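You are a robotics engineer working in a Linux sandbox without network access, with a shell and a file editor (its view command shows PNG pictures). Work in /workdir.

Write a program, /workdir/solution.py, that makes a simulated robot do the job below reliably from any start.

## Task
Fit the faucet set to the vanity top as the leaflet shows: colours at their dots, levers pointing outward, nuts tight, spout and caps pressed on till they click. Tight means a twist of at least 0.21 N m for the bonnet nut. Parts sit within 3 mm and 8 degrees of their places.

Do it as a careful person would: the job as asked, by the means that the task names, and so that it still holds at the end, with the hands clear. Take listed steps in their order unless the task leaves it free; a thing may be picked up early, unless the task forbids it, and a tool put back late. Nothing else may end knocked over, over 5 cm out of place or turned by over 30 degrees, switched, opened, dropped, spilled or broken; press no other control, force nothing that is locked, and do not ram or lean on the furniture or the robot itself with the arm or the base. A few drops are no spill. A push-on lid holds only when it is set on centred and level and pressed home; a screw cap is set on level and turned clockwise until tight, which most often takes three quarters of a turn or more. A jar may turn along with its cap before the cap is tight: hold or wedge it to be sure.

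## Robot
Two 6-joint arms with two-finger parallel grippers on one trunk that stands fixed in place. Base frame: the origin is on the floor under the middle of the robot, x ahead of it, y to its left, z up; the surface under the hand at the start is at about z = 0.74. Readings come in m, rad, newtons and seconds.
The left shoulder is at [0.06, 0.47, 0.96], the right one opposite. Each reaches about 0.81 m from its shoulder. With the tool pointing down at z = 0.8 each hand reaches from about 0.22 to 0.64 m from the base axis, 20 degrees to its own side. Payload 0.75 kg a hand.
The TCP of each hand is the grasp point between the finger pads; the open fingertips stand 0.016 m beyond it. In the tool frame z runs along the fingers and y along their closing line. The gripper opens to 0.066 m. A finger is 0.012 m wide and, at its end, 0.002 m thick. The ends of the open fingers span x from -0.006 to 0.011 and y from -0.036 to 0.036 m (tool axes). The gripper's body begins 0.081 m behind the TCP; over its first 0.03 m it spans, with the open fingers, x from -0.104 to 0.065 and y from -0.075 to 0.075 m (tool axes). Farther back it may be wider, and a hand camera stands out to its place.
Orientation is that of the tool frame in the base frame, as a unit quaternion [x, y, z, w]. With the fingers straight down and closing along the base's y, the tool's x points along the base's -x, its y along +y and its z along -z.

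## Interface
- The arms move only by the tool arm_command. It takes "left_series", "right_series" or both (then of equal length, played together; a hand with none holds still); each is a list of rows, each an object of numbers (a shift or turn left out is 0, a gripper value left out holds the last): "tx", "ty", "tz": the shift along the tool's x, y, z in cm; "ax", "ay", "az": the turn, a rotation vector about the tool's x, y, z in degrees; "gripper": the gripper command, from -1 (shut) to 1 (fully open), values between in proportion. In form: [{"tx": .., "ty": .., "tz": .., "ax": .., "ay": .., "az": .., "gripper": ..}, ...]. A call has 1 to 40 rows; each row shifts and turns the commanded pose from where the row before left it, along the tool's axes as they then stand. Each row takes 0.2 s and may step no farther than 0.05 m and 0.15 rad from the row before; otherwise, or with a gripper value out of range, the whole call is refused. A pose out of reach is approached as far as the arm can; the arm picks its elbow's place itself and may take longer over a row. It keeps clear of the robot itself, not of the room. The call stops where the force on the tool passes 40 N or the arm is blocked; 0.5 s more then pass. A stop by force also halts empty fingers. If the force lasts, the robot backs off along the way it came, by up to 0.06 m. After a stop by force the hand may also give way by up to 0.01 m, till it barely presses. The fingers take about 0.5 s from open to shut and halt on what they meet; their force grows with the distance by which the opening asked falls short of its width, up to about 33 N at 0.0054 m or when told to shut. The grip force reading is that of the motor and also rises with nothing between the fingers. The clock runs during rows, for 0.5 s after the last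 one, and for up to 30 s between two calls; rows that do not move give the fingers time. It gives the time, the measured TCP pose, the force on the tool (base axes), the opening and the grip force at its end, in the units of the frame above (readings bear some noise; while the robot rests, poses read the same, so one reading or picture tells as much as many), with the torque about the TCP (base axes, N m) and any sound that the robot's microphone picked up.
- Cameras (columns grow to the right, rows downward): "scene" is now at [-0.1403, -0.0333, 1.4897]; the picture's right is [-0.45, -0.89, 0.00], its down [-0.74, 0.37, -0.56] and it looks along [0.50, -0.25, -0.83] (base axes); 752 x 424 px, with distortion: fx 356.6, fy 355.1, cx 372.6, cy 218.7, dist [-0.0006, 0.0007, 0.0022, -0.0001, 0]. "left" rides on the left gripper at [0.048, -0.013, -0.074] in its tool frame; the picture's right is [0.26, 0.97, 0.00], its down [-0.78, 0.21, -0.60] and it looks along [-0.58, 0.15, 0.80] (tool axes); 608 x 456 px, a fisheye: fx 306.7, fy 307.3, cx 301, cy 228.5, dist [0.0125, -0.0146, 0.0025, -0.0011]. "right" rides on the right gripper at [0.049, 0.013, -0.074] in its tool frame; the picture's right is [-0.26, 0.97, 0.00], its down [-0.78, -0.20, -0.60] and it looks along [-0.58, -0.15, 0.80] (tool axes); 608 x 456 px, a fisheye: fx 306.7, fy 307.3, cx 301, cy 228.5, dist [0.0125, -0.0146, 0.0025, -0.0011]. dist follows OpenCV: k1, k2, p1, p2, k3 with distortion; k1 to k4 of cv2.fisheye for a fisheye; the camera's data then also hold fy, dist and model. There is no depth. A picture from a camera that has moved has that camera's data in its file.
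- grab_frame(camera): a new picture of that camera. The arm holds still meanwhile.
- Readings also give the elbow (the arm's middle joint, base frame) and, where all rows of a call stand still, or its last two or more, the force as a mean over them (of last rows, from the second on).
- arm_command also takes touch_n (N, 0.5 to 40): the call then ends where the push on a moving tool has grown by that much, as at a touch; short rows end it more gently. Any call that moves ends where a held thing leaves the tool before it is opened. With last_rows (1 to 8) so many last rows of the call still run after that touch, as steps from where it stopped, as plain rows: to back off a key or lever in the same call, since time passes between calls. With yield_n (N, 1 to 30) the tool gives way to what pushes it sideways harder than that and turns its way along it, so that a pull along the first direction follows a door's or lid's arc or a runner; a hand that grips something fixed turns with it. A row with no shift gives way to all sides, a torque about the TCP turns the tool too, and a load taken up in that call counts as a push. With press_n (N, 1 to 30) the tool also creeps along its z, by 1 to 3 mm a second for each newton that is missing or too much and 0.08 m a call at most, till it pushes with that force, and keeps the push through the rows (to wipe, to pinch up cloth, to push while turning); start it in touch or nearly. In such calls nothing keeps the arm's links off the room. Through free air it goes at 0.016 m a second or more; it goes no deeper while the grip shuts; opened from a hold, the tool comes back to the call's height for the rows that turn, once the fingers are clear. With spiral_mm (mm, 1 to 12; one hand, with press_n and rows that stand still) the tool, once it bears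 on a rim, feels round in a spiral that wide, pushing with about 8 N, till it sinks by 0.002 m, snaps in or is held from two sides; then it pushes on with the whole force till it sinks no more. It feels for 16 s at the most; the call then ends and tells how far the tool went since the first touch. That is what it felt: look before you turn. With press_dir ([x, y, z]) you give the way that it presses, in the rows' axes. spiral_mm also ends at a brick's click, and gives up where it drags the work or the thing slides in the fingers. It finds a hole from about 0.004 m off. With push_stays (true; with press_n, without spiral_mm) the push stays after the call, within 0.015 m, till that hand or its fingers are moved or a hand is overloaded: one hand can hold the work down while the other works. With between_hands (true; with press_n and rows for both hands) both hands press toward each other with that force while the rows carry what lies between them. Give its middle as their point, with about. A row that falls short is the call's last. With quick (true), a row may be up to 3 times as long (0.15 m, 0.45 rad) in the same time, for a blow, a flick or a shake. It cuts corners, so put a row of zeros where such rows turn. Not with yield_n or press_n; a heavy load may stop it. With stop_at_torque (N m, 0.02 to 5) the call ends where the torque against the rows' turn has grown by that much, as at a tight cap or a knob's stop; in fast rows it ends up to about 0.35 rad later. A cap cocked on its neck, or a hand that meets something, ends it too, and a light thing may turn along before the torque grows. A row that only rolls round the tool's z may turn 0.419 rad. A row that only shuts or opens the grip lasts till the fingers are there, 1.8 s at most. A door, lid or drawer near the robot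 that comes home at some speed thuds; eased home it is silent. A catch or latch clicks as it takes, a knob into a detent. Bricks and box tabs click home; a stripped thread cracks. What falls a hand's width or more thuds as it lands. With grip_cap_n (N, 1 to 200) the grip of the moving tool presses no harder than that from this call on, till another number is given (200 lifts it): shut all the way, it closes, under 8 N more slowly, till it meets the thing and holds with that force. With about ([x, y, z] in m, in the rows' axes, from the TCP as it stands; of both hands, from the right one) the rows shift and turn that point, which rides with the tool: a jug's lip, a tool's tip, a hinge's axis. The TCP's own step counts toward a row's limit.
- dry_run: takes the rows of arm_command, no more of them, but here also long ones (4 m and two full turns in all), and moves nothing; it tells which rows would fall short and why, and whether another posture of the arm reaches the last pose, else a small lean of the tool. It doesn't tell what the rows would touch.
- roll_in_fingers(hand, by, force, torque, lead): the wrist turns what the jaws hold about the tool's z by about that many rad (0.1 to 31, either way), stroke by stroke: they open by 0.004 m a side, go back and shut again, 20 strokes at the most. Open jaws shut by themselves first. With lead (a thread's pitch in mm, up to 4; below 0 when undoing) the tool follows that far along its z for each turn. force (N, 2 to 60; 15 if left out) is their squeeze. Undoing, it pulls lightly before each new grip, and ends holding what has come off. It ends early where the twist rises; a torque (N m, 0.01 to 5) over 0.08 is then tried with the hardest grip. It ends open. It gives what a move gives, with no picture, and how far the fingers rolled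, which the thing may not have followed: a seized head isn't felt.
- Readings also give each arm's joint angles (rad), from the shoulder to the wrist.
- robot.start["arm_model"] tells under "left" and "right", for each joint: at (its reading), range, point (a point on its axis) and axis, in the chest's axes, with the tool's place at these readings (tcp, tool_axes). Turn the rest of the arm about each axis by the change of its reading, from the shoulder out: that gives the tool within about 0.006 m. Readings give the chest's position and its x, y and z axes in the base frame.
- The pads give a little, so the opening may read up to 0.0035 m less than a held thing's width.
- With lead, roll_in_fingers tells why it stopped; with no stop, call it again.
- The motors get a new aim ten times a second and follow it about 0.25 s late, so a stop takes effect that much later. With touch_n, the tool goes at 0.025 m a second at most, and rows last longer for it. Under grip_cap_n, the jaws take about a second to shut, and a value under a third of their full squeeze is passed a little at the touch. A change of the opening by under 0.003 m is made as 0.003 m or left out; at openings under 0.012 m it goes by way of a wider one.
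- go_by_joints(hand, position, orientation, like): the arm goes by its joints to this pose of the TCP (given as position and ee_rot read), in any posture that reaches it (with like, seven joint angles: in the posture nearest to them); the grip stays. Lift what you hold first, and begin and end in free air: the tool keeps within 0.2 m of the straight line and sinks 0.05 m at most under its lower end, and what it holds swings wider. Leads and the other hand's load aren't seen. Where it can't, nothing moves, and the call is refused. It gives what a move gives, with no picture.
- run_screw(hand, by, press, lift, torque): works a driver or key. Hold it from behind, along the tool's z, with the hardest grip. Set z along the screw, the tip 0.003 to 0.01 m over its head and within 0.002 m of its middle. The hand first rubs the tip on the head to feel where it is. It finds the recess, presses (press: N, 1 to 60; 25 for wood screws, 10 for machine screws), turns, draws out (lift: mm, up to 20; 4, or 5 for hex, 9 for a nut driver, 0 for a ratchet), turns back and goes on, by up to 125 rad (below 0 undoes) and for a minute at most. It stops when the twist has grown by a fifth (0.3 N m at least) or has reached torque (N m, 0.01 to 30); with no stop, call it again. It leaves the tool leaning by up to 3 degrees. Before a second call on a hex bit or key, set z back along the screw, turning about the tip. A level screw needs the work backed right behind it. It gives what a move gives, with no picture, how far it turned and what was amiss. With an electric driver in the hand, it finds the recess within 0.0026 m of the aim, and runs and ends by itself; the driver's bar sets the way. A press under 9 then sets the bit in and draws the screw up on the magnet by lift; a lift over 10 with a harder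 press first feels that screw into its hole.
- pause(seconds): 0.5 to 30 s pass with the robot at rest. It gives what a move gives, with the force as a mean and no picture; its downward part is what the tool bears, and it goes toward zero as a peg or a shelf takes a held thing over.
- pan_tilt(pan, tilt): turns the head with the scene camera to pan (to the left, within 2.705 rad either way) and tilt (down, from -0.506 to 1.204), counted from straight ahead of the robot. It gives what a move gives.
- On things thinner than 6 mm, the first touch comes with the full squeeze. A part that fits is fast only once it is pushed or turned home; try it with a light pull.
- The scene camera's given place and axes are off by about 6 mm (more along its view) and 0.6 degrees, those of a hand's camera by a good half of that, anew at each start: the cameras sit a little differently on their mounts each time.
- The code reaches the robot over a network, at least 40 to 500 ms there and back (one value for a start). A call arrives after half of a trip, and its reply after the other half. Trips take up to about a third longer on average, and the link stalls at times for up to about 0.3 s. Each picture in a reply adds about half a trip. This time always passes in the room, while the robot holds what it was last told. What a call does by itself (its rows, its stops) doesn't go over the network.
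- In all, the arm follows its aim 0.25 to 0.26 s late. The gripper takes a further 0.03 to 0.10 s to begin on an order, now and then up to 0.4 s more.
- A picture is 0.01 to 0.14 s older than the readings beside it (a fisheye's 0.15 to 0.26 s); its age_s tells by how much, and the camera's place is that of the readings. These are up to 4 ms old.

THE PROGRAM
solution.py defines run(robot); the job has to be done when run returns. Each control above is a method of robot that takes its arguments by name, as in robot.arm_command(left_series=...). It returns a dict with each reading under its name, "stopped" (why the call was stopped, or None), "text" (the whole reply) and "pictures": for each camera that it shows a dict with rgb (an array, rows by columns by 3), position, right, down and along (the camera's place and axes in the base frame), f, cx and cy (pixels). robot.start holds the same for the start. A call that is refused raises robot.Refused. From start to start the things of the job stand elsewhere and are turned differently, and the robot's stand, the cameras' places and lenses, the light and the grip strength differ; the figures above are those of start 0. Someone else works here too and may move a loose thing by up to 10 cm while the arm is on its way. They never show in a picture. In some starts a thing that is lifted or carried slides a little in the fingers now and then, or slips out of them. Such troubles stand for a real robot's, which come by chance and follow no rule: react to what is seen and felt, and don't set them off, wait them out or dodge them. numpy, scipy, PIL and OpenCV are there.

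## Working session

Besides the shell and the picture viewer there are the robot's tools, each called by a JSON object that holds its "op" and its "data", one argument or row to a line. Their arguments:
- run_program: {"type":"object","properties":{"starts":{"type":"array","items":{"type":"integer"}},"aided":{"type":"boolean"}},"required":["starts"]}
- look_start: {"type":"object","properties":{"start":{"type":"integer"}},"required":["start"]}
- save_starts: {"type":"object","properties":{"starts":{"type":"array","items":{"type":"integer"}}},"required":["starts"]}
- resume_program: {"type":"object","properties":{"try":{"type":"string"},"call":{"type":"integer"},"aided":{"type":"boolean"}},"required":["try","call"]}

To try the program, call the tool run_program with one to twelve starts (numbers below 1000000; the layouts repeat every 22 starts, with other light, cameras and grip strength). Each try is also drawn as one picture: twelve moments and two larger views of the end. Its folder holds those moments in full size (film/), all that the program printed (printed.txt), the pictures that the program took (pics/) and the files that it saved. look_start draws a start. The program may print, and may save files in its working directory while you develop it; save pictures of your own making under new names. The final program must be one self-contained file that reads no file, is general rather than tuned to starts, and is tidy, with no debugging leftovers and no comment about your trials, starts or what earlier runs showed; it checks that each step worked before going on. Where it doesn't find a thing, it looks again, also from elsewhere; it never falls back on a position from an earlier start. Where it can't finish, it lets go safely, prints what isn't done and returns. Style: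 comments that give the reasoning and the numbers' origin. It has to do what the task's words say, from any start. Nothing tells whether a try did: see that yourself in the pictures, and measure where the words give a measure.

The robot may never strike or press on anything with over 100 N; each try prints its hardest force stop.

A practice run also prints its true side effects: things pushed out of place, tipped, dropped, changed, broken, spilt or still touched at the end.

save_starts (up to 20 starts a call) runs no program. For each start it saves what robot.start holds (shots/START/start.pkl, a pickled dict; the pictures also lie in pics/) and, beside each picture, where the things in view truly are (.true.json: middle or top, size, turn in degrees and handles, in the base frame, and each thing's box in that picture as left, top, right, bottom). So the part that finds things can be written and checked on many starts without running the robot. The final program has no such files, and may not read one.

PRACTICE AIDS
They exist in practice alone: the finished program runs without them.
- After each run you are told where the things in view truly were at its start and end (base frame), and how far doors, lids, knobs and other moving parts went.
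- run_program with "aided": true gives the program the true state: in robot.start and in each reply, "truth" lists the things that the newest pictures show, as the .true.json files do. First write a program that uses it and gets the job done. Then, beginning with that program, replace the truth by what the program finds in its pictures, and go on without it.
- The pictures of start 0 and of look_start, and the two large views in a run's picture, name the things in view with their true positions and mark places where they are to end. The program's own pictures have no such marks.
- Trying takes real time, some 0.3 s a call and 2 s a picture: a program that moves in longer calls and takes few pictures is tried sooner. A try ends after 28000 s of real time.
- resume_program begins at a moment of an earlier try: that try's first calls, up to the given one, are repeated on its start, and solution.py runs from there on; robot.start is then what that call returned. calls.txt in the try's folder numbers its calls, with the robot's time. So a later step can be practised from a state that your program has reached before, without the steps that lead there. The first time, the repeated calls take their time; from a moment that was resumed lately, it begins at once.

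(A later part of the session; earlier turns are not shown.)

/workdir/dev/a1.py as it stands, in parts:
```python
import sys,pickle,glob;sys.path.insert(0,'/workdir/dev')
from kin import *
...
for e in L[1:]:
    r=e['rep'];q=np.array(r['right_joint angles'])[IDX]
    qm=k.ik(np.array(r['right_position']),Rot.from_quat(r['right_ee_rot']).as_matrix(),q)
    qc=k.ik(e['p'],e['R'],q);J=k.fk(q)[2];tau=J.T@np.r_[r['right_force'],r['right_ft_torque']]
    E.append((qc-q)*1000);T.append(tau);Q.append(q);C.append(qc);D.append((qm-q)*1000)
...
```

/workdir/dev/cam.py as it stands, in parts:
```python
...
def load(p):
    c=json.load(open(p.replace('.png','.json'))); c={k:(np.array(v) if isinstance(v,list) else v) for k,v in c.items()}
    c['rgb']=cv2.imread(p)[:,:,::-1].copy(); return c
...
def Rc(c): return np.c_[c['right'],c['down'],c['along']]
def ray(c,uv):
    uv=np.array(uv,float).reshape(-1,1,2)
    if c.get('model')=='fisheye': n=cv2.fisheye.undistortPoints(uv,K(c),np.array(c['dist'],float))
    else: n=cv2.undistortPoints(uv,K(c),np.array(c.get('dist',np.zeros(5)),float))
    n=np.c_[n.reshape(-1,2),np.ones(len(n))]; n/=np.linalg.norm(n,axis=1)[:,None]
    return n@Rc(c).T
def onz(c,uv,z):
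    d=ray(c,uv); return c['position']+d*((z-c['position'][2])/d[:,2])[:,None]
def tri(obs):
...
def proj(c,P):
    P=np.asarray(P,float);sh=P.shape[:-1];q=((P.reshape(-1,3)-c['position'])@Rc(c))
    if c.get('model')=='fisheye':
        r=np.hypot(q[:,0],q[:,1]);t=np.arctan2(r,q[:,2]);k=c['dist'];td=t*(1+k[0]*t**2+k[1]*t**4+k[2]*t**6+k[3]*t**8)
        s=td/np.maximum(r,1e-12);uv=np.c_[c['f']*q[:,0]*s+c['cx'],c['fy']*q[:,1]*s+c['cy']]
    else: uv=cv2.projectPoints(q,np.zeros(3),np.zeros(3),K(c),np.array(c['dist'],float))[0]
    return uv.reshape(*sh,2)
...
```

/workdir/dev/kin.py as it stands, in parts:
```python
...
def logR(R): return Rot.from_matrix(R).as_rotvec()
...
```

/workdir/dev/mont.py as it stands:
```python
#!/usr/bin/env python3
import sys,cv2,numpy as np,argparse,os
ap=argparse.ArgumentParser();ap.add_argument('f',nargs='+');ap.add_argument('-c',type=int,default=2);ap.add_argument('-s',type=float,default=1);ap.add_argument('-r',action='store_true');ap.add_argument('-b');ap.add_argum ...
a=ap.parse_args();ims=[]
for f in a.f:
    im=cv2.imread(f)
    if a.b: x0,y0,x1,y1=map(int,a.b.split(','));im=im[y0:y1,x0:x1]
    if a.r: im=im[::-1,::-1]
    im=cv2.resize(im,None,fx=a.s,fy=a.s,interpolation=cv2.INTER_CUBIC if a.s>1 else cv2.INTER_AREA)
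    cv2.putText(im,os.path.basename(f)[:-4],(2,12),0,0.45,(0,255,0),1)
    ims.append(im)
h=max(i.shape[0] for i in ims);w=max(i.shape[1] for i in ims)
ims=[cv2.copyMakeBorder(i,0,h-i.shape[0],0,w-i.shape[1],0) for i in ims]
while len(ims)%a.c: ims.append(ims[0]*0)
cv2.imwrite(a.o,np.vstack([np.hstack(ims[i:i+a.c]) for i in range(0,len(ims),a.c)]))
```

View /workdir/pics/m1.png

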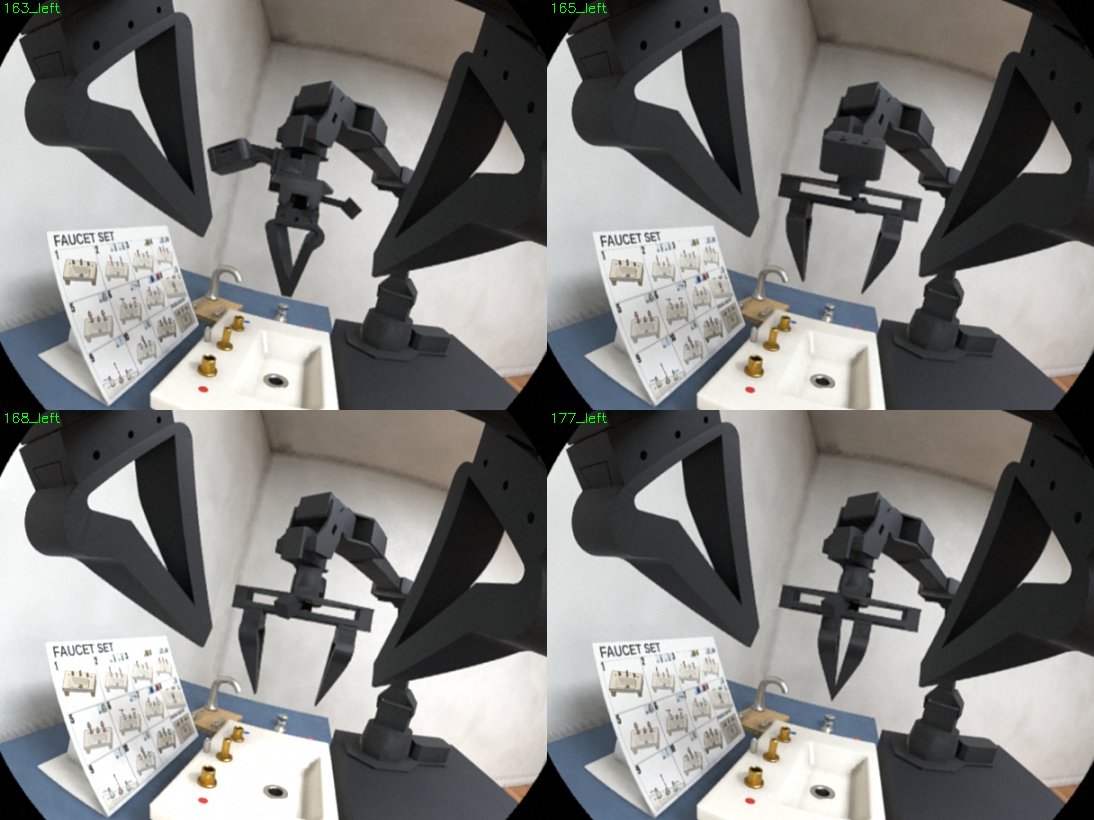

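```bash
cd /workdir; df -h . | tail -1; cat > dev/ba.py <<'E'
import sys,pickle;sys.path.insert(0,'/workdir/dev')
from cam import *; from kin import *
import scipy.sparse as sp, scipy.sparse.linalg as spl
run=sys.argv[1]
L=pickle.load(open(f'runs/{run}/log.pkl','rb'))
P=[e for e in L if e['kind']=='pic' and e['tag'] in('rep','rnd')]
G=[cv2.cvtColor(e['pic']['rgb'],cv2.COLOR_RGB2GRAY) for e in P]
mask=cv2.erode((np.percentile(G,95,axis=0)>85).astype(np.uint8),np.ones((15,15)))
sift=cv2.SIFT_create(900,contrastThreshold=0.03,enable_precise_upscale=True)
F=[]
for e,g in zip(P,G):
    k,d=sift.detectAndCompute(g,mask);uv=np.array([x.pt for x in k]);F.append((uv,d,ray(e['pic'],uv)))
n=len(P);bf=cv2.BFMatcher()
par={}
def find(a):
    while par.setdefault(a,a)!=a: par[a]=par[par[a]];a=par[a]
    return a
for i in range(n):
    for j in range(i):
        m=[a for a,b in bf.knnMatch(F[i][1],F[j][1],k=2) if a.distance<0.65*b.distance]
        if len(m)<15: continue
        a=np.array([x.queryIdx for x in m]);b=np.array([x.trainIdx for x in m])
        ra=F[i][2][a]@Rc(P[i]['pic']);rb=F[j][2][b]@Rc(P[j]['pic'])
        E,inl=cv2.findEssentialMat(ra[:,:2]/ra[:,2:],rb[:,:2]/rb[:,2:],np.eye(3),cv2.RANSAC,0.999,0.002)
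        for x,y in zip(a[inl[:,0]>0],b[inl[:,0]>0]): par[find((i,x))]=find((j,y))
T={}
for k in list(par): T.setdefault(find(k),[]).append(k)
C=np.array([e['pic']['position'] for e in P]);R=np.array([Rot.from_matrix(Rc(e['pic'])).as_matrix() for e in P])
X=[];O=[]
for t in T.values():
    if len(t)<5 or len({i for i,_ in t})<len(t)*0.8: continue
    A=np.zeros((3,3));b=np.zeros(3)
    for i,k in t: d=F[i][2][k];M=np.eye(3)-np.outer(d,d);A+=M;b+=M@C[i]
    if np.linalg.eigvalsh(A)[0]<0.05: continue
    x=np.linalg.solve(A,b)
    if not(0.6<x[2]<1.1): continue
    for i,k in t: O.append((i,len(X),*(F[i][2][k]@Rc(P[i]['pic']))))
    X.append(x)
X=np.array(X);O=np.array(O);ci=O[:,0].astype(int);pi=O[:,1].astype(int);D=O[:,2:];D/=np.linalg.norm(D,axis=1)[:,None]
print(len(X),len(O),np.bincount(ci,minlength=n))
C0=C.copy();R0=R.copy()
def skew(v): 
    z=np.zeros(len(v));return np.array([[z,-v[:,2],v[:,1]],[v[:,2],z,-v[:,0]],[-v[:,1],v[:,0],z]]).transpose(2,0,1)
for it in range(40):
    v=X[pi]-C[ci];l=np.linalg.norm(v,axis=1);u=v/l[:,None];d=np.einsum('nij,nj->ni',R[ci],D);r=u-d;e=np.linalg.norm(r,axis=1)*307
    s=max(0.5,10*0.7**it);w=np.sqrt(1/(1+(e/s)**2))*307
    M=(np.eye(3)-u[:,:,None]*u[:,None])/l[:,None,None]
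    J=np.concatenate([-M,skew(d),M],2)*w[:,None,None]
    cols=np.c_[ci[:,None]*6+np.arange(6),6*n+pi[:,None]*3+np.arange(3)]
    A=sp.csr_matrix((J.ravel(),(np.repeat(np.arange(len(O)*3),9),np.repeat(cols,3,0).ravel())))
    pw=np.r_[np.tile([10,10,10,1,1,1.],n),np.ones(len(X)*3)*1.]**2
    pr=np.r_[np.c_[C-C0,Rot.from_matrix(R@R0.transpose(0,2,1)).as_rotvec()].ravel(),np.zeros(len(X)*3)]
    dx=-spl.spsolve((A.T@A+sp.diags(pw)).tocsc(),A.T@(r*w[:,None]).ravel()+pw*pr)
    dc=dx[:6*n].reshape(n,6);C+=dc[:,:3];R=Rot.from_rotvec(dc[:,3:]).as_matrix()@R;X+=dx[6*n:].reshape(-1,3)
print('median px',np.median(e),(e>2).mean())
pickle.dump(dict(C=C,R=R,C0=C0,R0=R0,X=X,ci=ci,pi=pi,D=D,e=e,reps=[p['rep'] for p in P],start=L[0]['rep']),open(f'dev/ba_{run}.pkl','wb'))
np.set_printoptions(precision=2)
for i in range(20): print(i,(C[i]-C0[i])*1000,np.degrees(logR(R[i]@R0[i].T)),P[i]['rep']['right_joint angles'],P[i]['rep']['right_force'])
E
time python3 dev/ba.py 007_start0;  python3 dev/ba.py 007_start22 | head -15
```

```text
/dev/vda        252G  1.7G   80G   2% /
927 13426 [249 274 255 257 272 220 256 248 263 247 245 259 154 215 198 241 239 173 179 240 219 188 231 244 241 109 132 251 237 166 205 196 208 243 190 236 219 201 262 152 224 179 208 243 229 216 209 281 246
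 276 247 272 298 189 279 161 267 177 232 179]
median px 0.2583802915569946 0.09868911068076866
0 [ 0.3  -0.17 -0.42] [0.28 0.61 0.56] [0.538, 0.017, 0.0, 1.834, 0.005, 1.302, 0.532] [10.1, 5.5, 0.5]
1 [1.07 0.11 0.64] [0.27 0.81 0.53] [0.543, -0.005, 0.0, 1.85, 0.005, 1.292, 0.539] [-7.9, -5.4, -3.6]
2 [ 0.27 -0.54 -0.49] [0.34 0.63 0.59] [0.539, 0.016, 0.0, 1.836, 0.005, 1.302, 0.536] [9.0, 6.6, 1.3]
3 [ 0.62 -0.35 -0.29] [0.29 0.63 0.57] [0.539, -0.009, 0.0, 1.854, 0.005, 1.293, 0.534] [-7.2, -4.4, -3.4]
4 [-1.   -0.2  -2.31] [0.26 0.25 0.57] [0.539, -0.009, 0.0, 1.84, 0.005, 1.3, 0.534] [1.0, -0.2, 5.0]
5 [ 0.52 -0.62 -0.88] [0.3  0.62 0.57] [0.539, 0.012, 0.0, 1.855, 0.005, 1.29, 0.534] [1.2, 0.7, -5.8]
6 [ 0.25 -0.47 -0.29] [0.34 0.61 0.6 ] [0.538, 0.01, 0.0, 1.848, 0.005, 1.295, 0.536] [0.7, -0.4, -5.3]
7 [ 0.45 -0.48 -0.51] [0.33 0.64 0.58] [0.538, 0.01, 0.0, 1.847, 0.009, 1.297, 0.543] [-0.4, 0.5, -5.5]
8 [ 0.14 -0.79 -0.32] [0.34 0.59 0.62] [0.536, -0.003, 0.0, 1.845, 0.009, 1.299, 0.536] [-6.7, -4.5, -2.9]
9 [ 0.42 -0.39 -0.36] [0.31 0.61 0.57] [0.541, 0.014, 0.0, 1.836, 0.002, 1.3, 0.539] [9.5, 6.3, 1.2]
10 [ 0.75 -0.36 -0.47] [0.29 0.62 0.55] [0.532, 0.017, 0.0, 1.831, 0.012, 1.306, 0.529] [10.5, 5.1, 1.1]
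11 [ 0.08 -0.63 -0.67] [0.31 0.61 0.59] [0.539, -0.003, 0.0, 1.845, 0.005, 1.297, 0.538] [-7.3, -4.6, -3.4]
12 [ 0.92  0.77 -0.18] [-0.19  0.58  0.71] [0.89, 0.585, 0.0, 1.009, -0.073, 1.536, 0.89] [-11.0, -12.2, -4.3]
13 [ 0.85 -0.33  1.15] [-0.02  0.72  0.36] [0.391, 0.098, 0.0, 1.642, -0.244, 1.155, 0.838] [11.5, 5.0, 2.7]
14 [ 1.38 -0.7  -1.2 ] [-0.15  0.48  0.69] [0.806, 0.288, 0.0, 1.415, 0.028, 1.499, 1.187] [-8.4, -7.5, -3.2]
15 [-0.97 -0.11  0.17] [0.79 0.13 0.91] [0.002, -0.431, 0.0, 2.08, 0.271, 1.325, -0.089] [7.9, 1.9, 1.1]
16 [ 2.41 -1.32  1.71] [-0.05  0.4   0.79] [0.508, 0.457, 0.0, 1.082, 0.134, 1.388, 1.175] [-13.5, -7.1, -5.6]
17 [-1.38  0.76  1.26] [1.32 0.05 0.9 ] [-0.264, -0.007, 0.0, 1.738, 0.349, 1.518, -1.187] [8.0, -1.7, 0.2]
18 [ 0.29 -3.39 -1.84] [-0.54  0.45  0.35] [0.866, -0.391, 0.0, 2.173, -0.265, 1.134, 1.47] [-3.7, -5.1, -3.7]
19 [-1.36  1.38  1.72] [0.82 0.35 0.87] [0.026, -0.098, 0.0, 1.714, 0.206, 1.391, -0.393] [-8.7, 0.2, -4.9]
959 14228 [276 269 298 268 296 271 281 279 274 298 301 295 121 225 225 249 222 211 198 254 217 213 244 246 229 148 138 261 230 182 239 243 216 237 195 247 214 199 264 216 215 200 232 246 265 236 230 297 253
 287 245 233 302 200 288 152 254 174 222 208]
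median px 0.24211936362354974 0.08968231655889795
0 [-0.22 -0.58 -0.77] [-0.04  0.66  0.13] [0.534, 0.028, 0.0, 1.822, 0.009, 1.307, 0.531] [9.7, 6.7, 0.9]
1 [-0.56 -0.43 -0.64] [-0.05  0.65  0.13] [0.534, -0.007, 0.0, 1.855, 0.009, 1.29, 0.532] [-7.4, -4.0, -4.4]
2 [-0.29 -0.57 -1.  ] [-0.04  0.64  0.15] [0.538, 0.016, 0.0, 1.833, 0.009, 1.306, 0.536] [10.1, 5.6, 1.3]
3 [-0.43 -0.62 -1.18] [-0.03  0.67  0.13] [0.539, -0.003, 0.0, 1.841, 0.01, 1.3, 0.536] [-6.8, -3.7, -4.0]
4 [-0.36 -0.45 -0.01] [-0.08  0.67  0.13] [0.539, -0.005, 0.0, 1.836, 0.01, 1.304, 0.536] [0.7, -0.9, 3.9]
5 [-0.23 -0.62 -0.87] [-0.03  0.67  0.13] [0.539, 0.014, 0.0, 1.852, 0.01, 1.293, 0.536] [1.3, 1.5, -6.0]
6 [-0.2  -0.53 -0.45] [-0.05  0.68  0.14] [0.539, 0.014, 0.0, 1.845, 0.007, 1.299, 0.531] [2.0, 2.8, -3.9]
7 [-0.29 -0.57 -0.74] [-0.07  0.67  0.14] [0.539, 0.012, 0.0, 1.843, 0.009, 1.299, 0.539] [2.3, 1.9, -3.4]
8 [-0.58 -0.71 -0.52] [-0.05  0.66  0.13] [0.538, -0.005, 0.0, 1.85, 0.009, 1.292, 0.538] [-7.3, -4.4, -2.3]
9 [-0.32 -0.47 -0.82] [-0.06  0.66  0.12] [0.541, 0.016, 0.0, 1.834, 0.002, 1.302, 0.541] [10.5, 6.0, 1.1]
10 [-0.52 -0.74 -0.52] [-0.04  0.66  0.14] [0.534, 0.016, 0.0, 1.833, 0.014, 1.304, 0.529] [9.2, 5.4, 1.0]
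11 [-0.64 -0.34 -0.73] [-0.12  0.57  0.17] [0.539, -0.002, 0.0, 1.845, 0.009, 1.297, 0.536] [-8.1, -3.9, -3.7]
real	1m35.614s
user	1m47.434s
sys	0m1.732s
```

```bash
cd /workdir; cat > dev/a3.py <<'E'
import sys,pickle;sys.path.insert(0,'/workdir/dev')
from cam import *; from kin import *
from scipy.optimize import least_squares
np.set_printoptions(precision=2)
for run in ('007_start0','007_start22'):
    B=pickle.load(open(f'dev/ba_{run}.pkl','rb'));k=Kin(B['start'],'right');n=len(B['C'])
    Q=np.array([np.array(r['right_joint angles'])[IDX] for r in B['reps']])
    dR=np.array([logR(a@b.T) for a,b in zip(B['R'],B['R0'])]);dC=B['C']-B['C0']
    def sk(v): return np.array([[0,-v[2],v[1]],[v[2],0,-v[0]],[-v[1],v[0],0]])
    blocks={x:[] for x in ('gauge','mount','off','grav','sin','cos','play','sin2','cos2','geo')}
    fe=[]
    for i in range(n):
        p,R,J=k.fk(Q[i]);c=B['C0'][i];Jc=np.vstack([np.cross(k.A,c-k.P).T,k.A.T]);o=c-[0.06,-0.47,0.96]
        fe.append(p-B['reps'][i]['right_position'])
        blocks['gauge'].append(np.block([[np.eye(3),-sk(o),o[:,None]],[np.zeros((3,3)),np.eye(3),np.zeros((3,1))]]))
        blocks['mount'].append(np.block([[R,np.zeros((3,3))],[np.zeros((3,3)),R]]))
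        blocks['off'].append(Jc[:,1:5])
        ms=[(1,0.8,(k.P[1]+k.P[2]*2)/3),(2,0.7,(k.P[2]+k.P[4])/2),(5,0.7,(k.P[4]+p)/2)]
        tau=np.array([sum(np.cross(x-k.P[j],[0,0,-9.8*m])@k.A[j] for l,m,x in ms if l>=j) for j in range(6)])
        blocks['grav'].append((Jc*tau)[:,1:5]);blocks['play'].append((Jc*np.tanh(tau/0.05))[:,3:5])
        blocks['sin'].append(Jc*np.sin(Q[i]));blocks['cos'].append(Jc*np.cos(Q[i]))
    print('fk err',np.mean(fe,0)*1000,np.std(fe,0)*1000)
    W=np.tile([1000]*3+[57.3*6]*3,n);y=np.c_[dC,dR].ravel()
    for use in (['gauge'],['gauge','mount'],['gauge','mount','off'],['gauge','mount','off','grav'],['gauge','mount','off','grav','play'],['gauge','mount','off','grav','sin','cos']):
        A=np.hstack([np.vstack(blocks[u]) for u in use]);Aw=A*W[:,None]
        x=np.linalg.solve(Aw.T@Aw+np.eye(A.shape[1])*100,Aw.T@(y*W));r=(y-A@x).reshape(n,6)
        print(use,r[:,:3].std(0)*1000,np.degrees(r[:,3:].std(0)));print('    ',(x*1000).round(1))
        if use[-1]=='grav': rr=r
    print(np.c_[rr[:,:3]*1000,np.degrees(rr[:,3:])][12:24])
E
python3 dev/a3.py
```

```text
fk err [ 0.07 -0.05 -0.05] [0.21 0.25 0.29]
['gauge'] [2.44 1.21 2.12] [0.51 0.27 0.2 ]
     [ 0.8 -1.7  1.6  4.   8.   8.3 -0.9]
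['gauge', 'mount'] [0.94 1.07 2.34] [0.41 0.22 0.22]
     [ -3.4  -2.    1.1   3.5  12.7  -0.1   0.9  -2.3   2.4  -1.4  -1.9  -5.3 -11.7]
['gauge', 'mount', 'off'] [0.42 0.36 0.55] [0.05 0.11 0.06]
     [  0.8  -4.   -7.1  -3.9  -6.9   0.2   9.6  -2.7   2.3  -3.2  -5.5  -4.2 -13.2  -8.7   8.5  14.4  17.8]
['gauge', 'mount', 'off', 'grav'] [0.44 0.35 0.55] [0.05 0.1  0.06]
     [  1.2  -3.7  -7.1  -3.   -8.    0.3   9.4  -2.6   2.2  -3.1  -5.5  -3.7 -12.9 -10.   17.   13.9  17.7   0.3  -2.5   2.3   5.1]
['gauge', 'mount', 'off', 'grav', 'play'] [0.44 0.35 0.55] [0.05 0.1  0.06]
     [  1.2  -3.7  -7.1  -3.   -8.    0.3   9.4  -2.6   2.2  -3.1  -5.5  -3.7 -12.9 -10.   16.9  13.9  17.7   0.3  -2.5   2.3   7.3   0.   -0.3]
['gauge', 'mount', 'off', 'grav', 'sin', 'cos'] [0.39 0.36 0.53] [0.04 0.1  0.05]
     [  1.9  -3.4  -7.5  -3.7  -7.4  -0.4   8.9  -2.6   2.2  -3.   -6.3  -4.  -13.  -16.   27.8  17.8  18.5   0.9  -6.1  13.   12.7   3.1  -3.6   1.1   7.    1.4   0.7  -0.8   0.8   1.1  -4.1  -2.2  -0.4]
[[-0.56  0.05 -0.14  0.06 -0.09  0.02]
 [ 0.27  0.24  0.38 -0.12  0.14 -0.07]
 [-0.3   0.33 -0.78 -0.02 -0.07  0.01]
 [ 0.36 -0.3  -0.13 -0.03 -0.   -0.03]
 [ 0.16  0.35  0.06 -0.05  0.03 -0.05]
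 [-0.14 -0.24 -0.68  0.09 -0.06 -0.06]
 [ 0.63  0.22  0.37 -0.01  0.06  0.03]
 [-0.04  0.4   0.11 -0.04 -0.   -0.08]
 [-0.39 -0.33 -0.44  0.08 -0.1   0.07]
 [-0.36 -0.03  0.39 -0.01 -0.01 -0.02]
 [-1.02  0.5  -0.24 -0.06 -0.07 -0.1 ]
 [ 0.35  0.31  0.16  0.06  0.06  0.  ]]
fk err [-0.    0.   -0.05] [0.26 0.26 0.3 ]
['gauge'] [1.16 1.09 2.  ] [0.52 0.29 0.2 ]
     [-0.2 -0.3  2.4  0.4  8.6  2.1 -1.4]
['gauge', 'mount'] [0.91 0.88 2.36] [0.41 0.19 0.23]
     [-5.9  1.1  4.5  5.4 13.6 -2.5  4.8 -2.6 -1.   2.7  6.1 -5.3 -6.6]
['gauge', 'mount', 'off'] [0.29 0.34 0.49] [0.06 0.09 0.06]
     [-1.7 -0.7 -3.5 -1.4 -6.2 -2.3 13.1 -3.  -1.2  1.   2.5 -4.  -8.1 -7.9  7.8 13.8 18. ]
['gauge', 'mount', 'off', 'grav'] [0.3  0.34 0.48] [0.06 0.08 0.06]
     [-1.6 -0.6 -3.4 -1.1 -6.8 -2.3 12.9 -2.9 -1.2  1.1  2.5 -3.9 -8.  -8.  13.8 13.7 17.8  0.1 -1.9  1.9  4.9]
['gauge', 'mount', 'off', 'grav', 'play'] [0.3  0.34 0.48] [0.06 0.08 0.06]
     [-1.6 -0.6 -3.4 -1.1 -6.8 -2.3 12.9 -2.9 -1.2  1.1  2.5 -3.9 -8.  -8.  13.8 13.7 17.8  0.1 -1.9  1.6  3.8  0.   0.2]
['gauge', 'mount', 'off', 'grav', 'sin', 'cos'] [0.3  0.33 0.44] [0.05 0.08 0.06]
     [ -1.5  -0.6  -4.3  -1.7  -6.2  -1.3  14.3  -2.9  -1.1   0.9   1.9  -3.9  -8.  -11.8  23.   19.6  19.3   0.4  -5.2  13.3  10.3  -0.1  -4.1   2.3   8.1  -0.2  -0.8  -1.4   0.2   3.   -6.2  -1.3   0.1]
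[[-0.02 -0.03 -0.31  0.02 -0.02  0.04]
 [ 0.05  0.15  0.12 -0.09  0.1  -0.08]
 [-0.17  0.21 -0.23 -0.03 -0.02  0.02]
 [ 0.63  0.54  0.8  -0.1   0.09 -0.01]
 [-0.09  0.12  0.2  -0.03  0.05 -0.01]
 [-0.25 -0.26 -0.36  0.1   0.03 -0.1 ]
 [-0.01  0.49  0.1   0.03  0.01 -0.01]
 [-0.36  0.19  0.31  0.    0.01 -0.06]
 [-0.17 -0.27 -0.88  0.09 -0.14  0.07]
 [-0.06 -0.58 -0.26  0.06 -0.05  0.06]
 [-0.01 -0.12  0.42 -0.01  0.01  0.02]
 [ 0.14 -0.11  0.12  0.06  0.03  0.04]]
```

```bash
cd /workdir; python3 -c "
import cv2,numpy as np
ims=[cv2.imread(f'shots/{i}/pics/000_left.png')[:300,20:540] for i in range(1,21)]
ims=[cv2.resize(i,None,fx=.72,fy=.72,interpolation=cv2.INTER_AREA) for i in ims]
cv2.imwrite('pics/m1.png',np.vstack([np.hstack(ims[i:i+4]) for i in range(0,20,4)]))
import json
for i in (0,1,2,3,22):
  for s in ('left','right'):
    c=json.load(open(f'shots/{i}/pics/000_{s}.json'));print(c['f'],c['cx'],c['cy'],c['dist'],end=' ')
  print()
"; cd runs/007_start0/pics;  ../../../dev/mont.py -c 2 -s 1.2 -o /workdir/pics/m2.png $(ls *right.png | tail -3 | sed -n '1p;3p')
```

```text
306.7 301.0 228.5 [0.0125, -0.0146, 0.0025, -0.0011] 306.7 301.0 228.5 [0.0125, -0.0146, 0.0025, -0.0011] 
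306.7 301.0 228.5 [0.0125, -0.0146, 0.0025, -0.0011] 306.7 301.0 228.5 [0.0125, -0.0146, 0.0025, -0.0011] 
306.7 301.0 228.5 [0.0125, -0.0146, 0.0025, -0.0011] 306.7 301.0 228.5 [0.0125, -0.0146, 0.0025, -0.0011] 
306.7 301.0 228.5 [0.0125, -0.0146, 0.0025, -0.0011] 306.7 301.0 228.5 [0.0125, -0.0146, 0.0025, -0.0011] 
306.7 301.0 228.5 [0.0125, -0.0146, 0.0025, -0.0011] 306.7 301.0 228.5 [0.0125, -0.0146, 0.0025, -0.0011] 
```

View /workdir/pics/m1.png

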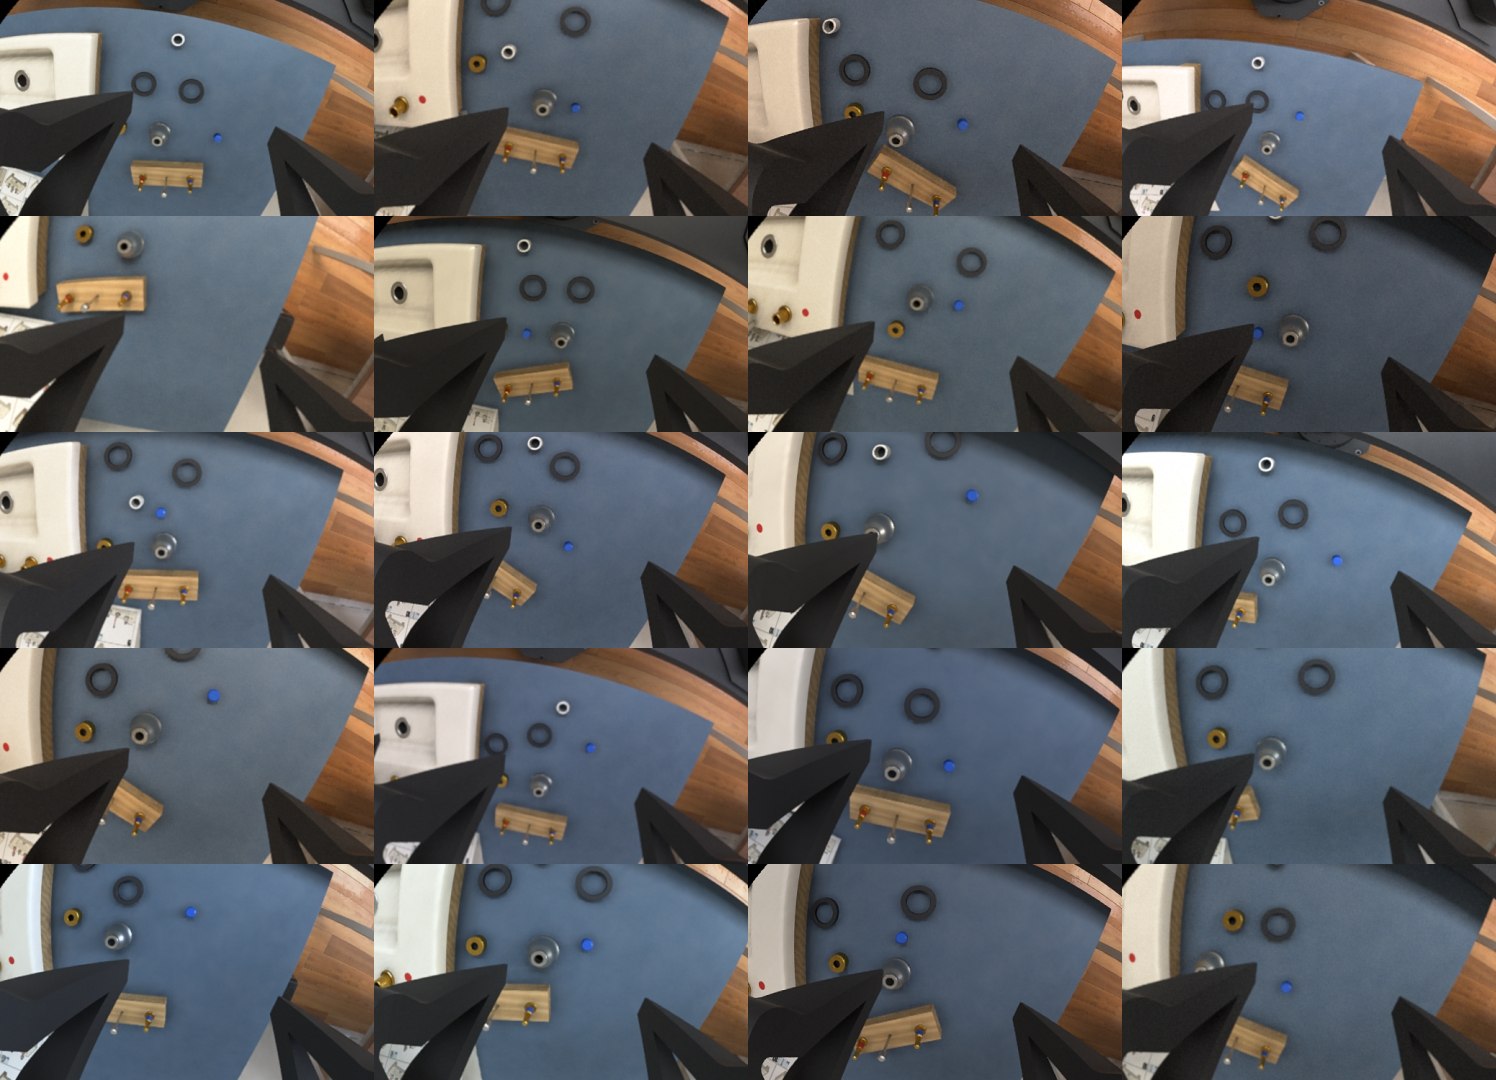

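View /workdir/pics/m2.png

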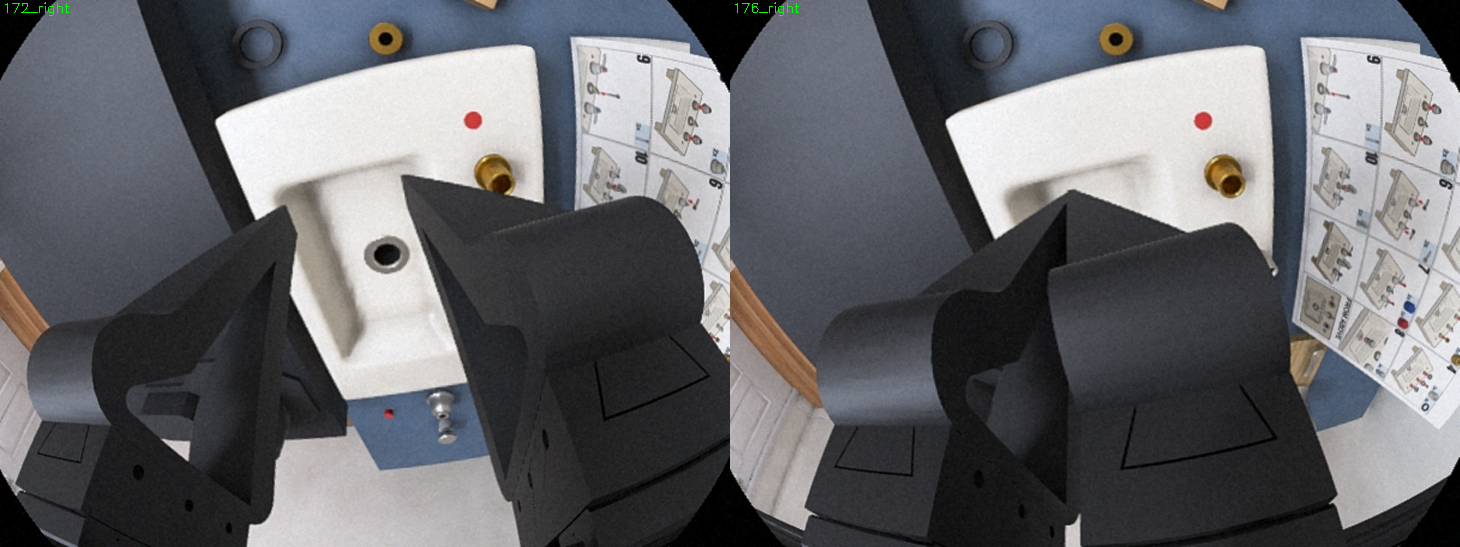

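```bash
cd /workdir; cat > dev/a4.py <<'E'
import sys,pickle;sys.path.insert(0,'/workdir/dev')
from cam import *
L=pickle.load(open('runs/007_start0/log.pkl','rb'))
P=[e for e in L if e['kind']=='pic']
m=np.mean([e['pic']['rgb'] for e in P if e['tag']=='rnd'],0)
F=[e for e in P if e['tag']=='fingers'];print([(e['rep']['right_gripper_width'],e['rep']['right_grip_force']) for e in F])
out=[]
for im in (m,F[1]['pic']['rgb']):
    im=np.clip(im[130:,:,::-1]*2.2,0,255).astype(np.uint8);im=cv2.resize(im,None,fx=2,fy=2,interpolation=cv2.INTER_CUBIC)
    for x in range(0,608,50):
        for y in range(150,456,50):
            cv2.circle(im,(2*x,2*(y-130)),2,(0,255,0),-1)
        cv2.putText(im,str(x),(2*x,12),0,.4,(0,0,255))
    for y in range(150,456,50): cv2.putText(im,str(y),(0,2*(y-130)),0,.4,(0,0,255))
    out.append(im)
cv2.imwrite('pics/m1.png',np.vstack(out))
E
python3 dev/a4.py
```

```text
[(0.0499, 0.1), (0.0329, 0.1), (0.017, 0.0), (0.0, 26.1)]
```

View /workdir/pics/m1.png

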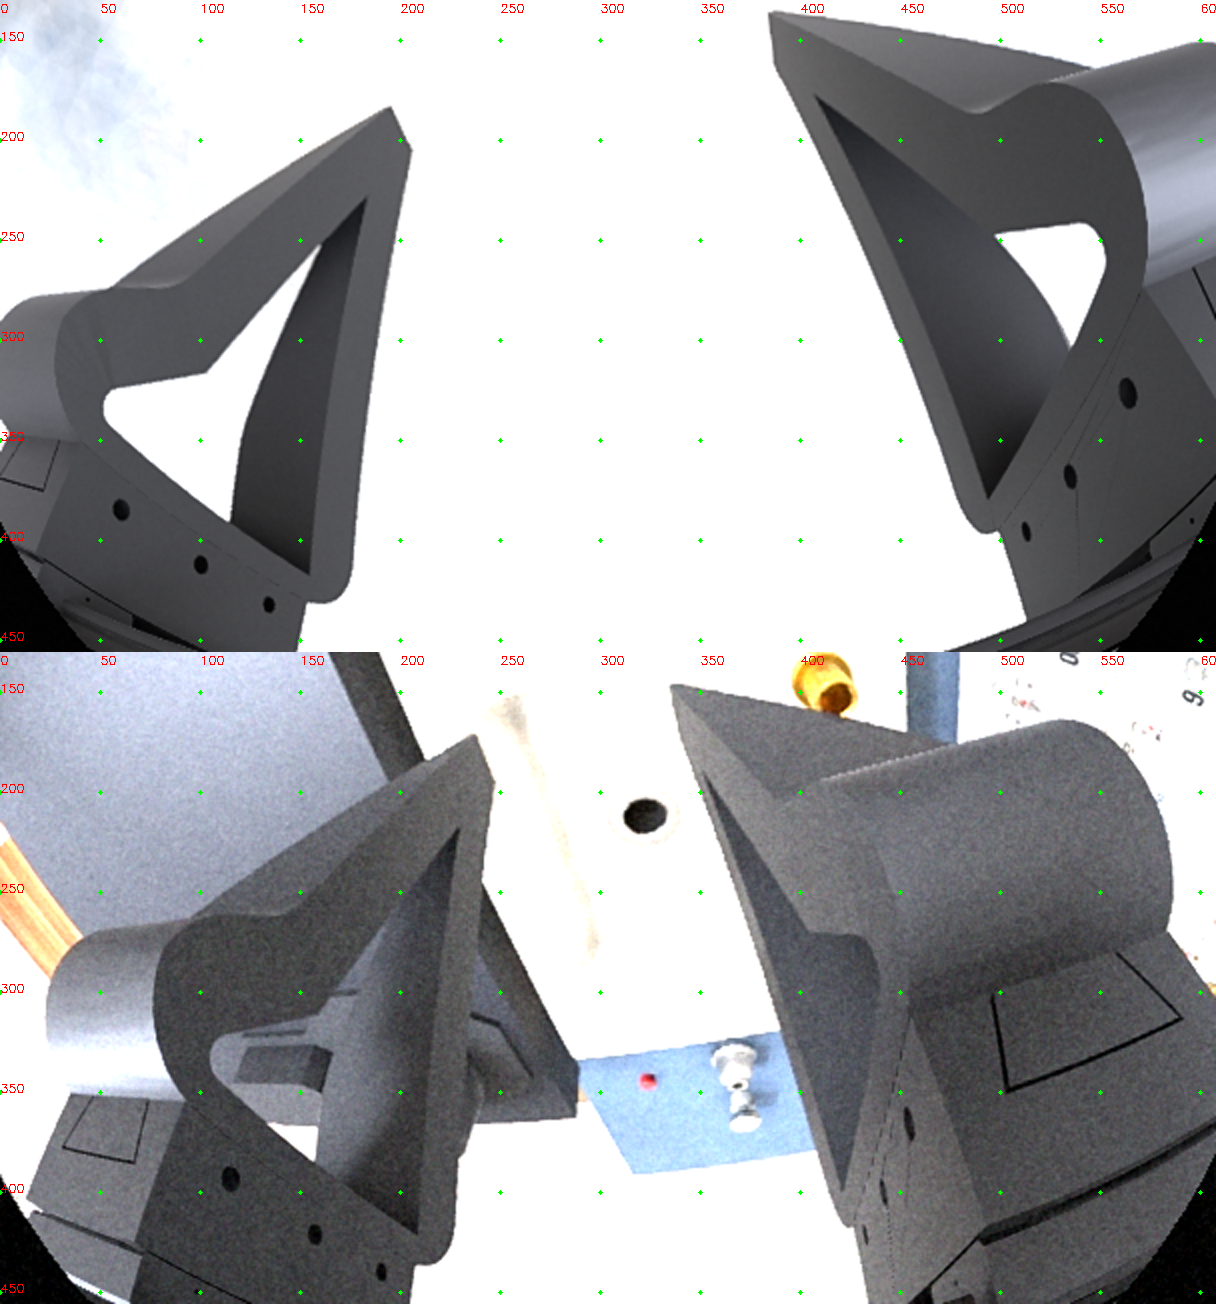

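```bash
cd /workdir; cat > dev/a5.py <<'E'
import sys,pickle;sys.path.insert(0,'/workdir/dev')
from cam import *; from kin import *
from scipy.optimize import least_squares
np.set_printoptions(precision=2)
def toolcam(pic,rep,side):
    R=Rot.from_quat(rep[side+'_ee_rot']).as_matrix();return R.T@(pic['position']-rep[side+'_position']),Rot.from_matrix(R.T@Rc(pic)).as_matrix()
S=[pickle.load(open(f'shots/{s}/start.pkl','rb')) for s in range(24)]
NOM={}
for side in ('left','right'):
    v=[toolcam(d['pictures'][side],d,side) for d in S]
    NOM[side]=(np.mean([a for a,b in v],0),Rot.from_matrix([b for a,b in v]).mean().as_matrix())
    print(side,NOM[side][0]*1000,np.std([a for a,b in v],0)*1000,np.degrees(np.std([logR(b@NOM[side][1].T) for a,b in v],0)),NOM[side][1].T.round(4).tolist())
def cam(side,x):
    c=dict(S[0]['pictures'][side]);R=rod(x[3:])@NOM[side][1];c.update(position=NOM[side][0]+x[:3],right=R[:,0],down=R[:,1],along=R[:,2]);return c
obs=np.array([[(195,183),(384,136),(238,171),(335,147)],[(206,205),(387,161),(247,195),(339,172)],[(176,415),(478,378),(227,420),(418,405)],[(155,418),(494,379),(209,421),(422,402)],[(184,227),(407,176),(229,217),(352,189)],[(60,385),(563,326),(115,393),(455,366)],[(134,432),(512,395),(190,440),(433,421)],[(103,316),(497,247),(162,309),(403,269)],[(85,274),(488,186),(137,262),(390,208)],[(57,273),(524,171),(105,261),(410,194)],[(43,350),(571,274),(95,355),(455,302)]],float)
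def res(x):
    c=cam('right',x[:6]);P=x[6:].reshape(-1,3);r=[]
    for j,(w,s) in enumerate(((.066,-1),(.066,1),(.0329,-1),(.0329,1))):
        r.append((proj(c,(P+[0,w/2,0])*[1,s,1])-obs[:,j]).ravel())
    return np.r_[np.concatenate(r),x[:3]/0.003,x[3:6]/0.005]
o=least_squares(res,np.zeros(6+3*len(obs)),loss='soft_l1',x_scale=0.01);print(o.x[:6]*1000,'\n',o.x[6:].reshape(-1,3)*1000,np.abs(o.fun).mean())
E
python3 dev/a5.py
```

```text
left [ 48.52 -12.89 -73.64] [0.25 0.2  0.15] [0.06 0.08 0.07] [[0.257, 0.9664, -0.0002], [-0.7759, 0.2062, -0.5962], [-0.5762, 0.1534, 0.8028]]
right [ 48.6   13.17 -74.68] [0.44 0.47 0.14] [0.06 0.08 0.06] [[-0.2559, 0.9667, 0.0006], [-0.776, -0.205, -0.5965], [-0.5765, -0.1531, 0.8026]]
[ 0.    1.97 -0.   -3.84  0.   -1.54] 
 [[ 10.72   0.29  18.4 ]
 [  1.79  -0.13  17.44]
 [-24.93   7.82 -49.15]
 [-15.56   7.47 -53.25]
 [  4.3    2.19   0.95]
 [ 13.89   8.28 -59.76]
 [ -9.64   7.84 -59.79]
 [ 12.43   6.13 -40.92]
 [ 22.46   5.4  -37.84]
 [ 27.43   7.37 -42.73]
 [ 20.45   8.59 -56.25]] 0.8222571517355667
```

```bash
mkdir -p /workdir/src; cd /workdir; cat > dev/a6.py <<'E'
exec(open('dev/a5.py').read().split('obs=')[0].replace('print(','('))
from scipy.ndimage import map_coordinates
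# finger lines, y from the inner tip face
Ls=np.array([[(1.79,0,17.44),(-24.93,7.82,-49.15)],[(10.72,0,18),(1.79,0,17.6)],[(10.9,1.5,18),(22,22,-36)],[(27.5,8,-42.5),(27.5,24,-42.5)]])/1000
views=[(S[s]['pictures'][side]['rgb'],side,S[s][side+'_gripper_width'],2*s+j) for s in range(24) for j,side in enumerate(('left','right'))]
for run,s in (('007_start0',0),('007_start22',22)):
    for e in pickle.load(open(f'runs/{run}/log.pkl','rb')):
        if e['kind']=='pic' and e['tag']=='fingers' and e['rep']['right_gripper_width']>0.03: views+=[(e['pic']['rgb'],'right',e['rep']['right_gripper_width'],2*s+1)]*3
G=[cv2.GaussianBlur(v[0].astype(np.float32),(0,0),0.7) for v in views]
li=np.r_[[0]*20,[1]*5,[2]*16,[3]*6];tt=np.r_[np.linspace(.03,.93,20),np.linspace(.2,.8,5),np.linspace(.03,.75,16),np.linspace(.1,.8,6)]
def pts(Ls,w,dt=0):
    P=Ls[li,0]+(tt+dt)[:,None]*(Ls[li,1]-Ls[li,0])+[0,w/2,0];return np.vstack([P*[1,-1,1],P])
def meas(i,x,Ls,reach):
    c=cam(views[i][1],x);uv=proj(c,pts(Ls,views[i][2]));t=proj(c,pts(Ls,views[i][2],.01))-uv;n=t[:,::-1]*[1,-1];n/=np.linalg.norm(n,axis=1)[:,None]
    sg=np.r_[np.where(li<2,1,-1),np.where(li<2,-1,1)];n*=sg[:,None]
    o=np.arange(-reach,reach+.01,.25);Q=uv[:,None]+o[None,:,None]*n[:,None]
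    v=cv2.remap(G[i],Q[...,0].astype(np.float32),Q[...,1].astype(np.float32),cv2.INTER_CUBIC).max(2)
    g=(v[:,4:]-v[:,:-4]);g=g*(np.minimum.accumulate(v[:,::-1],1)[:,::-1][:,:1]<80)
    if reach>5: g=g*(np.maximum.accumulate(v,1)[:,:-4]<85)
    k=g.argmax(1);d=o[2:-2][k];ok=(g.max(1)>6)&(k>0)&(k<g.shape[1]-1)
    return uv+d[:,None]*n,n,ok
X=np.zeros((48,6));SIG=np.array([.003]*3+[.005]*3)
def r1(i,x,Ls,M): return ((proj(cam(views[i][1],x),pts(Ls,views[i][2]))-M[0])*M[1]).sum(1)*M[2]
for reach in (30,20,10):
    for i in range(48):
        M=meas(i,X[i],Ls,reach);X[i]=least_squares(lambda x:np.r_[r1(i,x,Ls,M)/3*np.tile(li<3,2),x/SIG],X[i],loss='soft_l1',x_scale=SIG).x
for it,reach in enumerate((12,10,8,5,4,3,2,2,2)):
    n=48*6+24;H=np.zeros((n,n));b=np.zeros(n);rs=[]
    for i,v in enumerate(views):
        k=v[3];M=meas(i,X[k],Ls,reach);p=np.r_[X[k],Ls.ravel()];f=lambda p:r1(i,p[:6],p[6:].reshape(-1,2,3),M)
        r=f(p);J=np.array([(f(p+1e-6*e)-r)/1e-6 for e in np.eye(30)]).T;w=1/(1+(r/(reach/5))**2)/(reach/4)**2;ix=np.r_[k*6:k*6+6,288:312]
        H[np.ix_(ix,ix)]+=J.T@(J*w[:,None]);b[ix]+=J.T@(r*w);rs.append(r[M[2]])
    pw=np.r_[np.tile(SIG**-2,48),np.ones(24)/.003**2];d=-np.linalg.solve(H+np.diag(pw),b+pw*np.r_[X.ravel(),np.zeros(24)])
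    X+=d[:288].reshape(48,6);Ls=Ls+d[288:].reshape(-1,2,3)
print(np.median(np.abs(np.concatenate(rs))),[len(r) for r in rs]);print((Ls*1000).round(2).tolist());print(X[::2].mean(0)*1000,X[1::2].mean(0)*1000,X.std(0)*1000,np.abs(X).max(0)*1000);print(X[1]*1000,X[45]*1000)
pickle.dump(X,open('dev/mounts.pkl','wb'))
E
time python3 dev/a6.py
```

```text
0.24999999999998365 [80, 83, 82, 83, 85, 79, 82, 73, 73, 73, 73, 77, 82, 79, 82, 78, 82, 81, 81, 75, 83, 80, 80, 75, 82, 70, 82, 49, 80, 81, 79, 80, 81, 82, 77, 82, 81, 84, 84, 82, 84, 83, 74, 80, 80, 84, 75, 84, 63, 63, 63, 66, 66, 66, 59, 59, 59, 69, 69, 69]
[[[0.21, -0.2, 19.53], [-24.5, 6.56, -49.32]], [[10.75, 0.32, 16.18], [1.82, 0.08, 15.71]], [[8.33, 2.0, 17.52], [19.15, 23.8, -35.24]], [[18.99, 11.24, -34.0], [26.09, 22.05, -45.55]]]
[-0.16  1.   -0.18 -2.38 -0.38  1.34] [0.15 0.22 0.18 0.04 0.38 1.64] [2.72 2.26 3.39 3.12 2.94 3.37] [5.87 5.13 7.09 9.07 7.5  9.02]
[-1.71  2.01 -3.08 -5.57 -1.43 -3.41] [-2.04 -1.67  1.2   2.14 -2.96  1.69]
real	0m4.022s
user	0m3.600s
sys	0m0.577s
```

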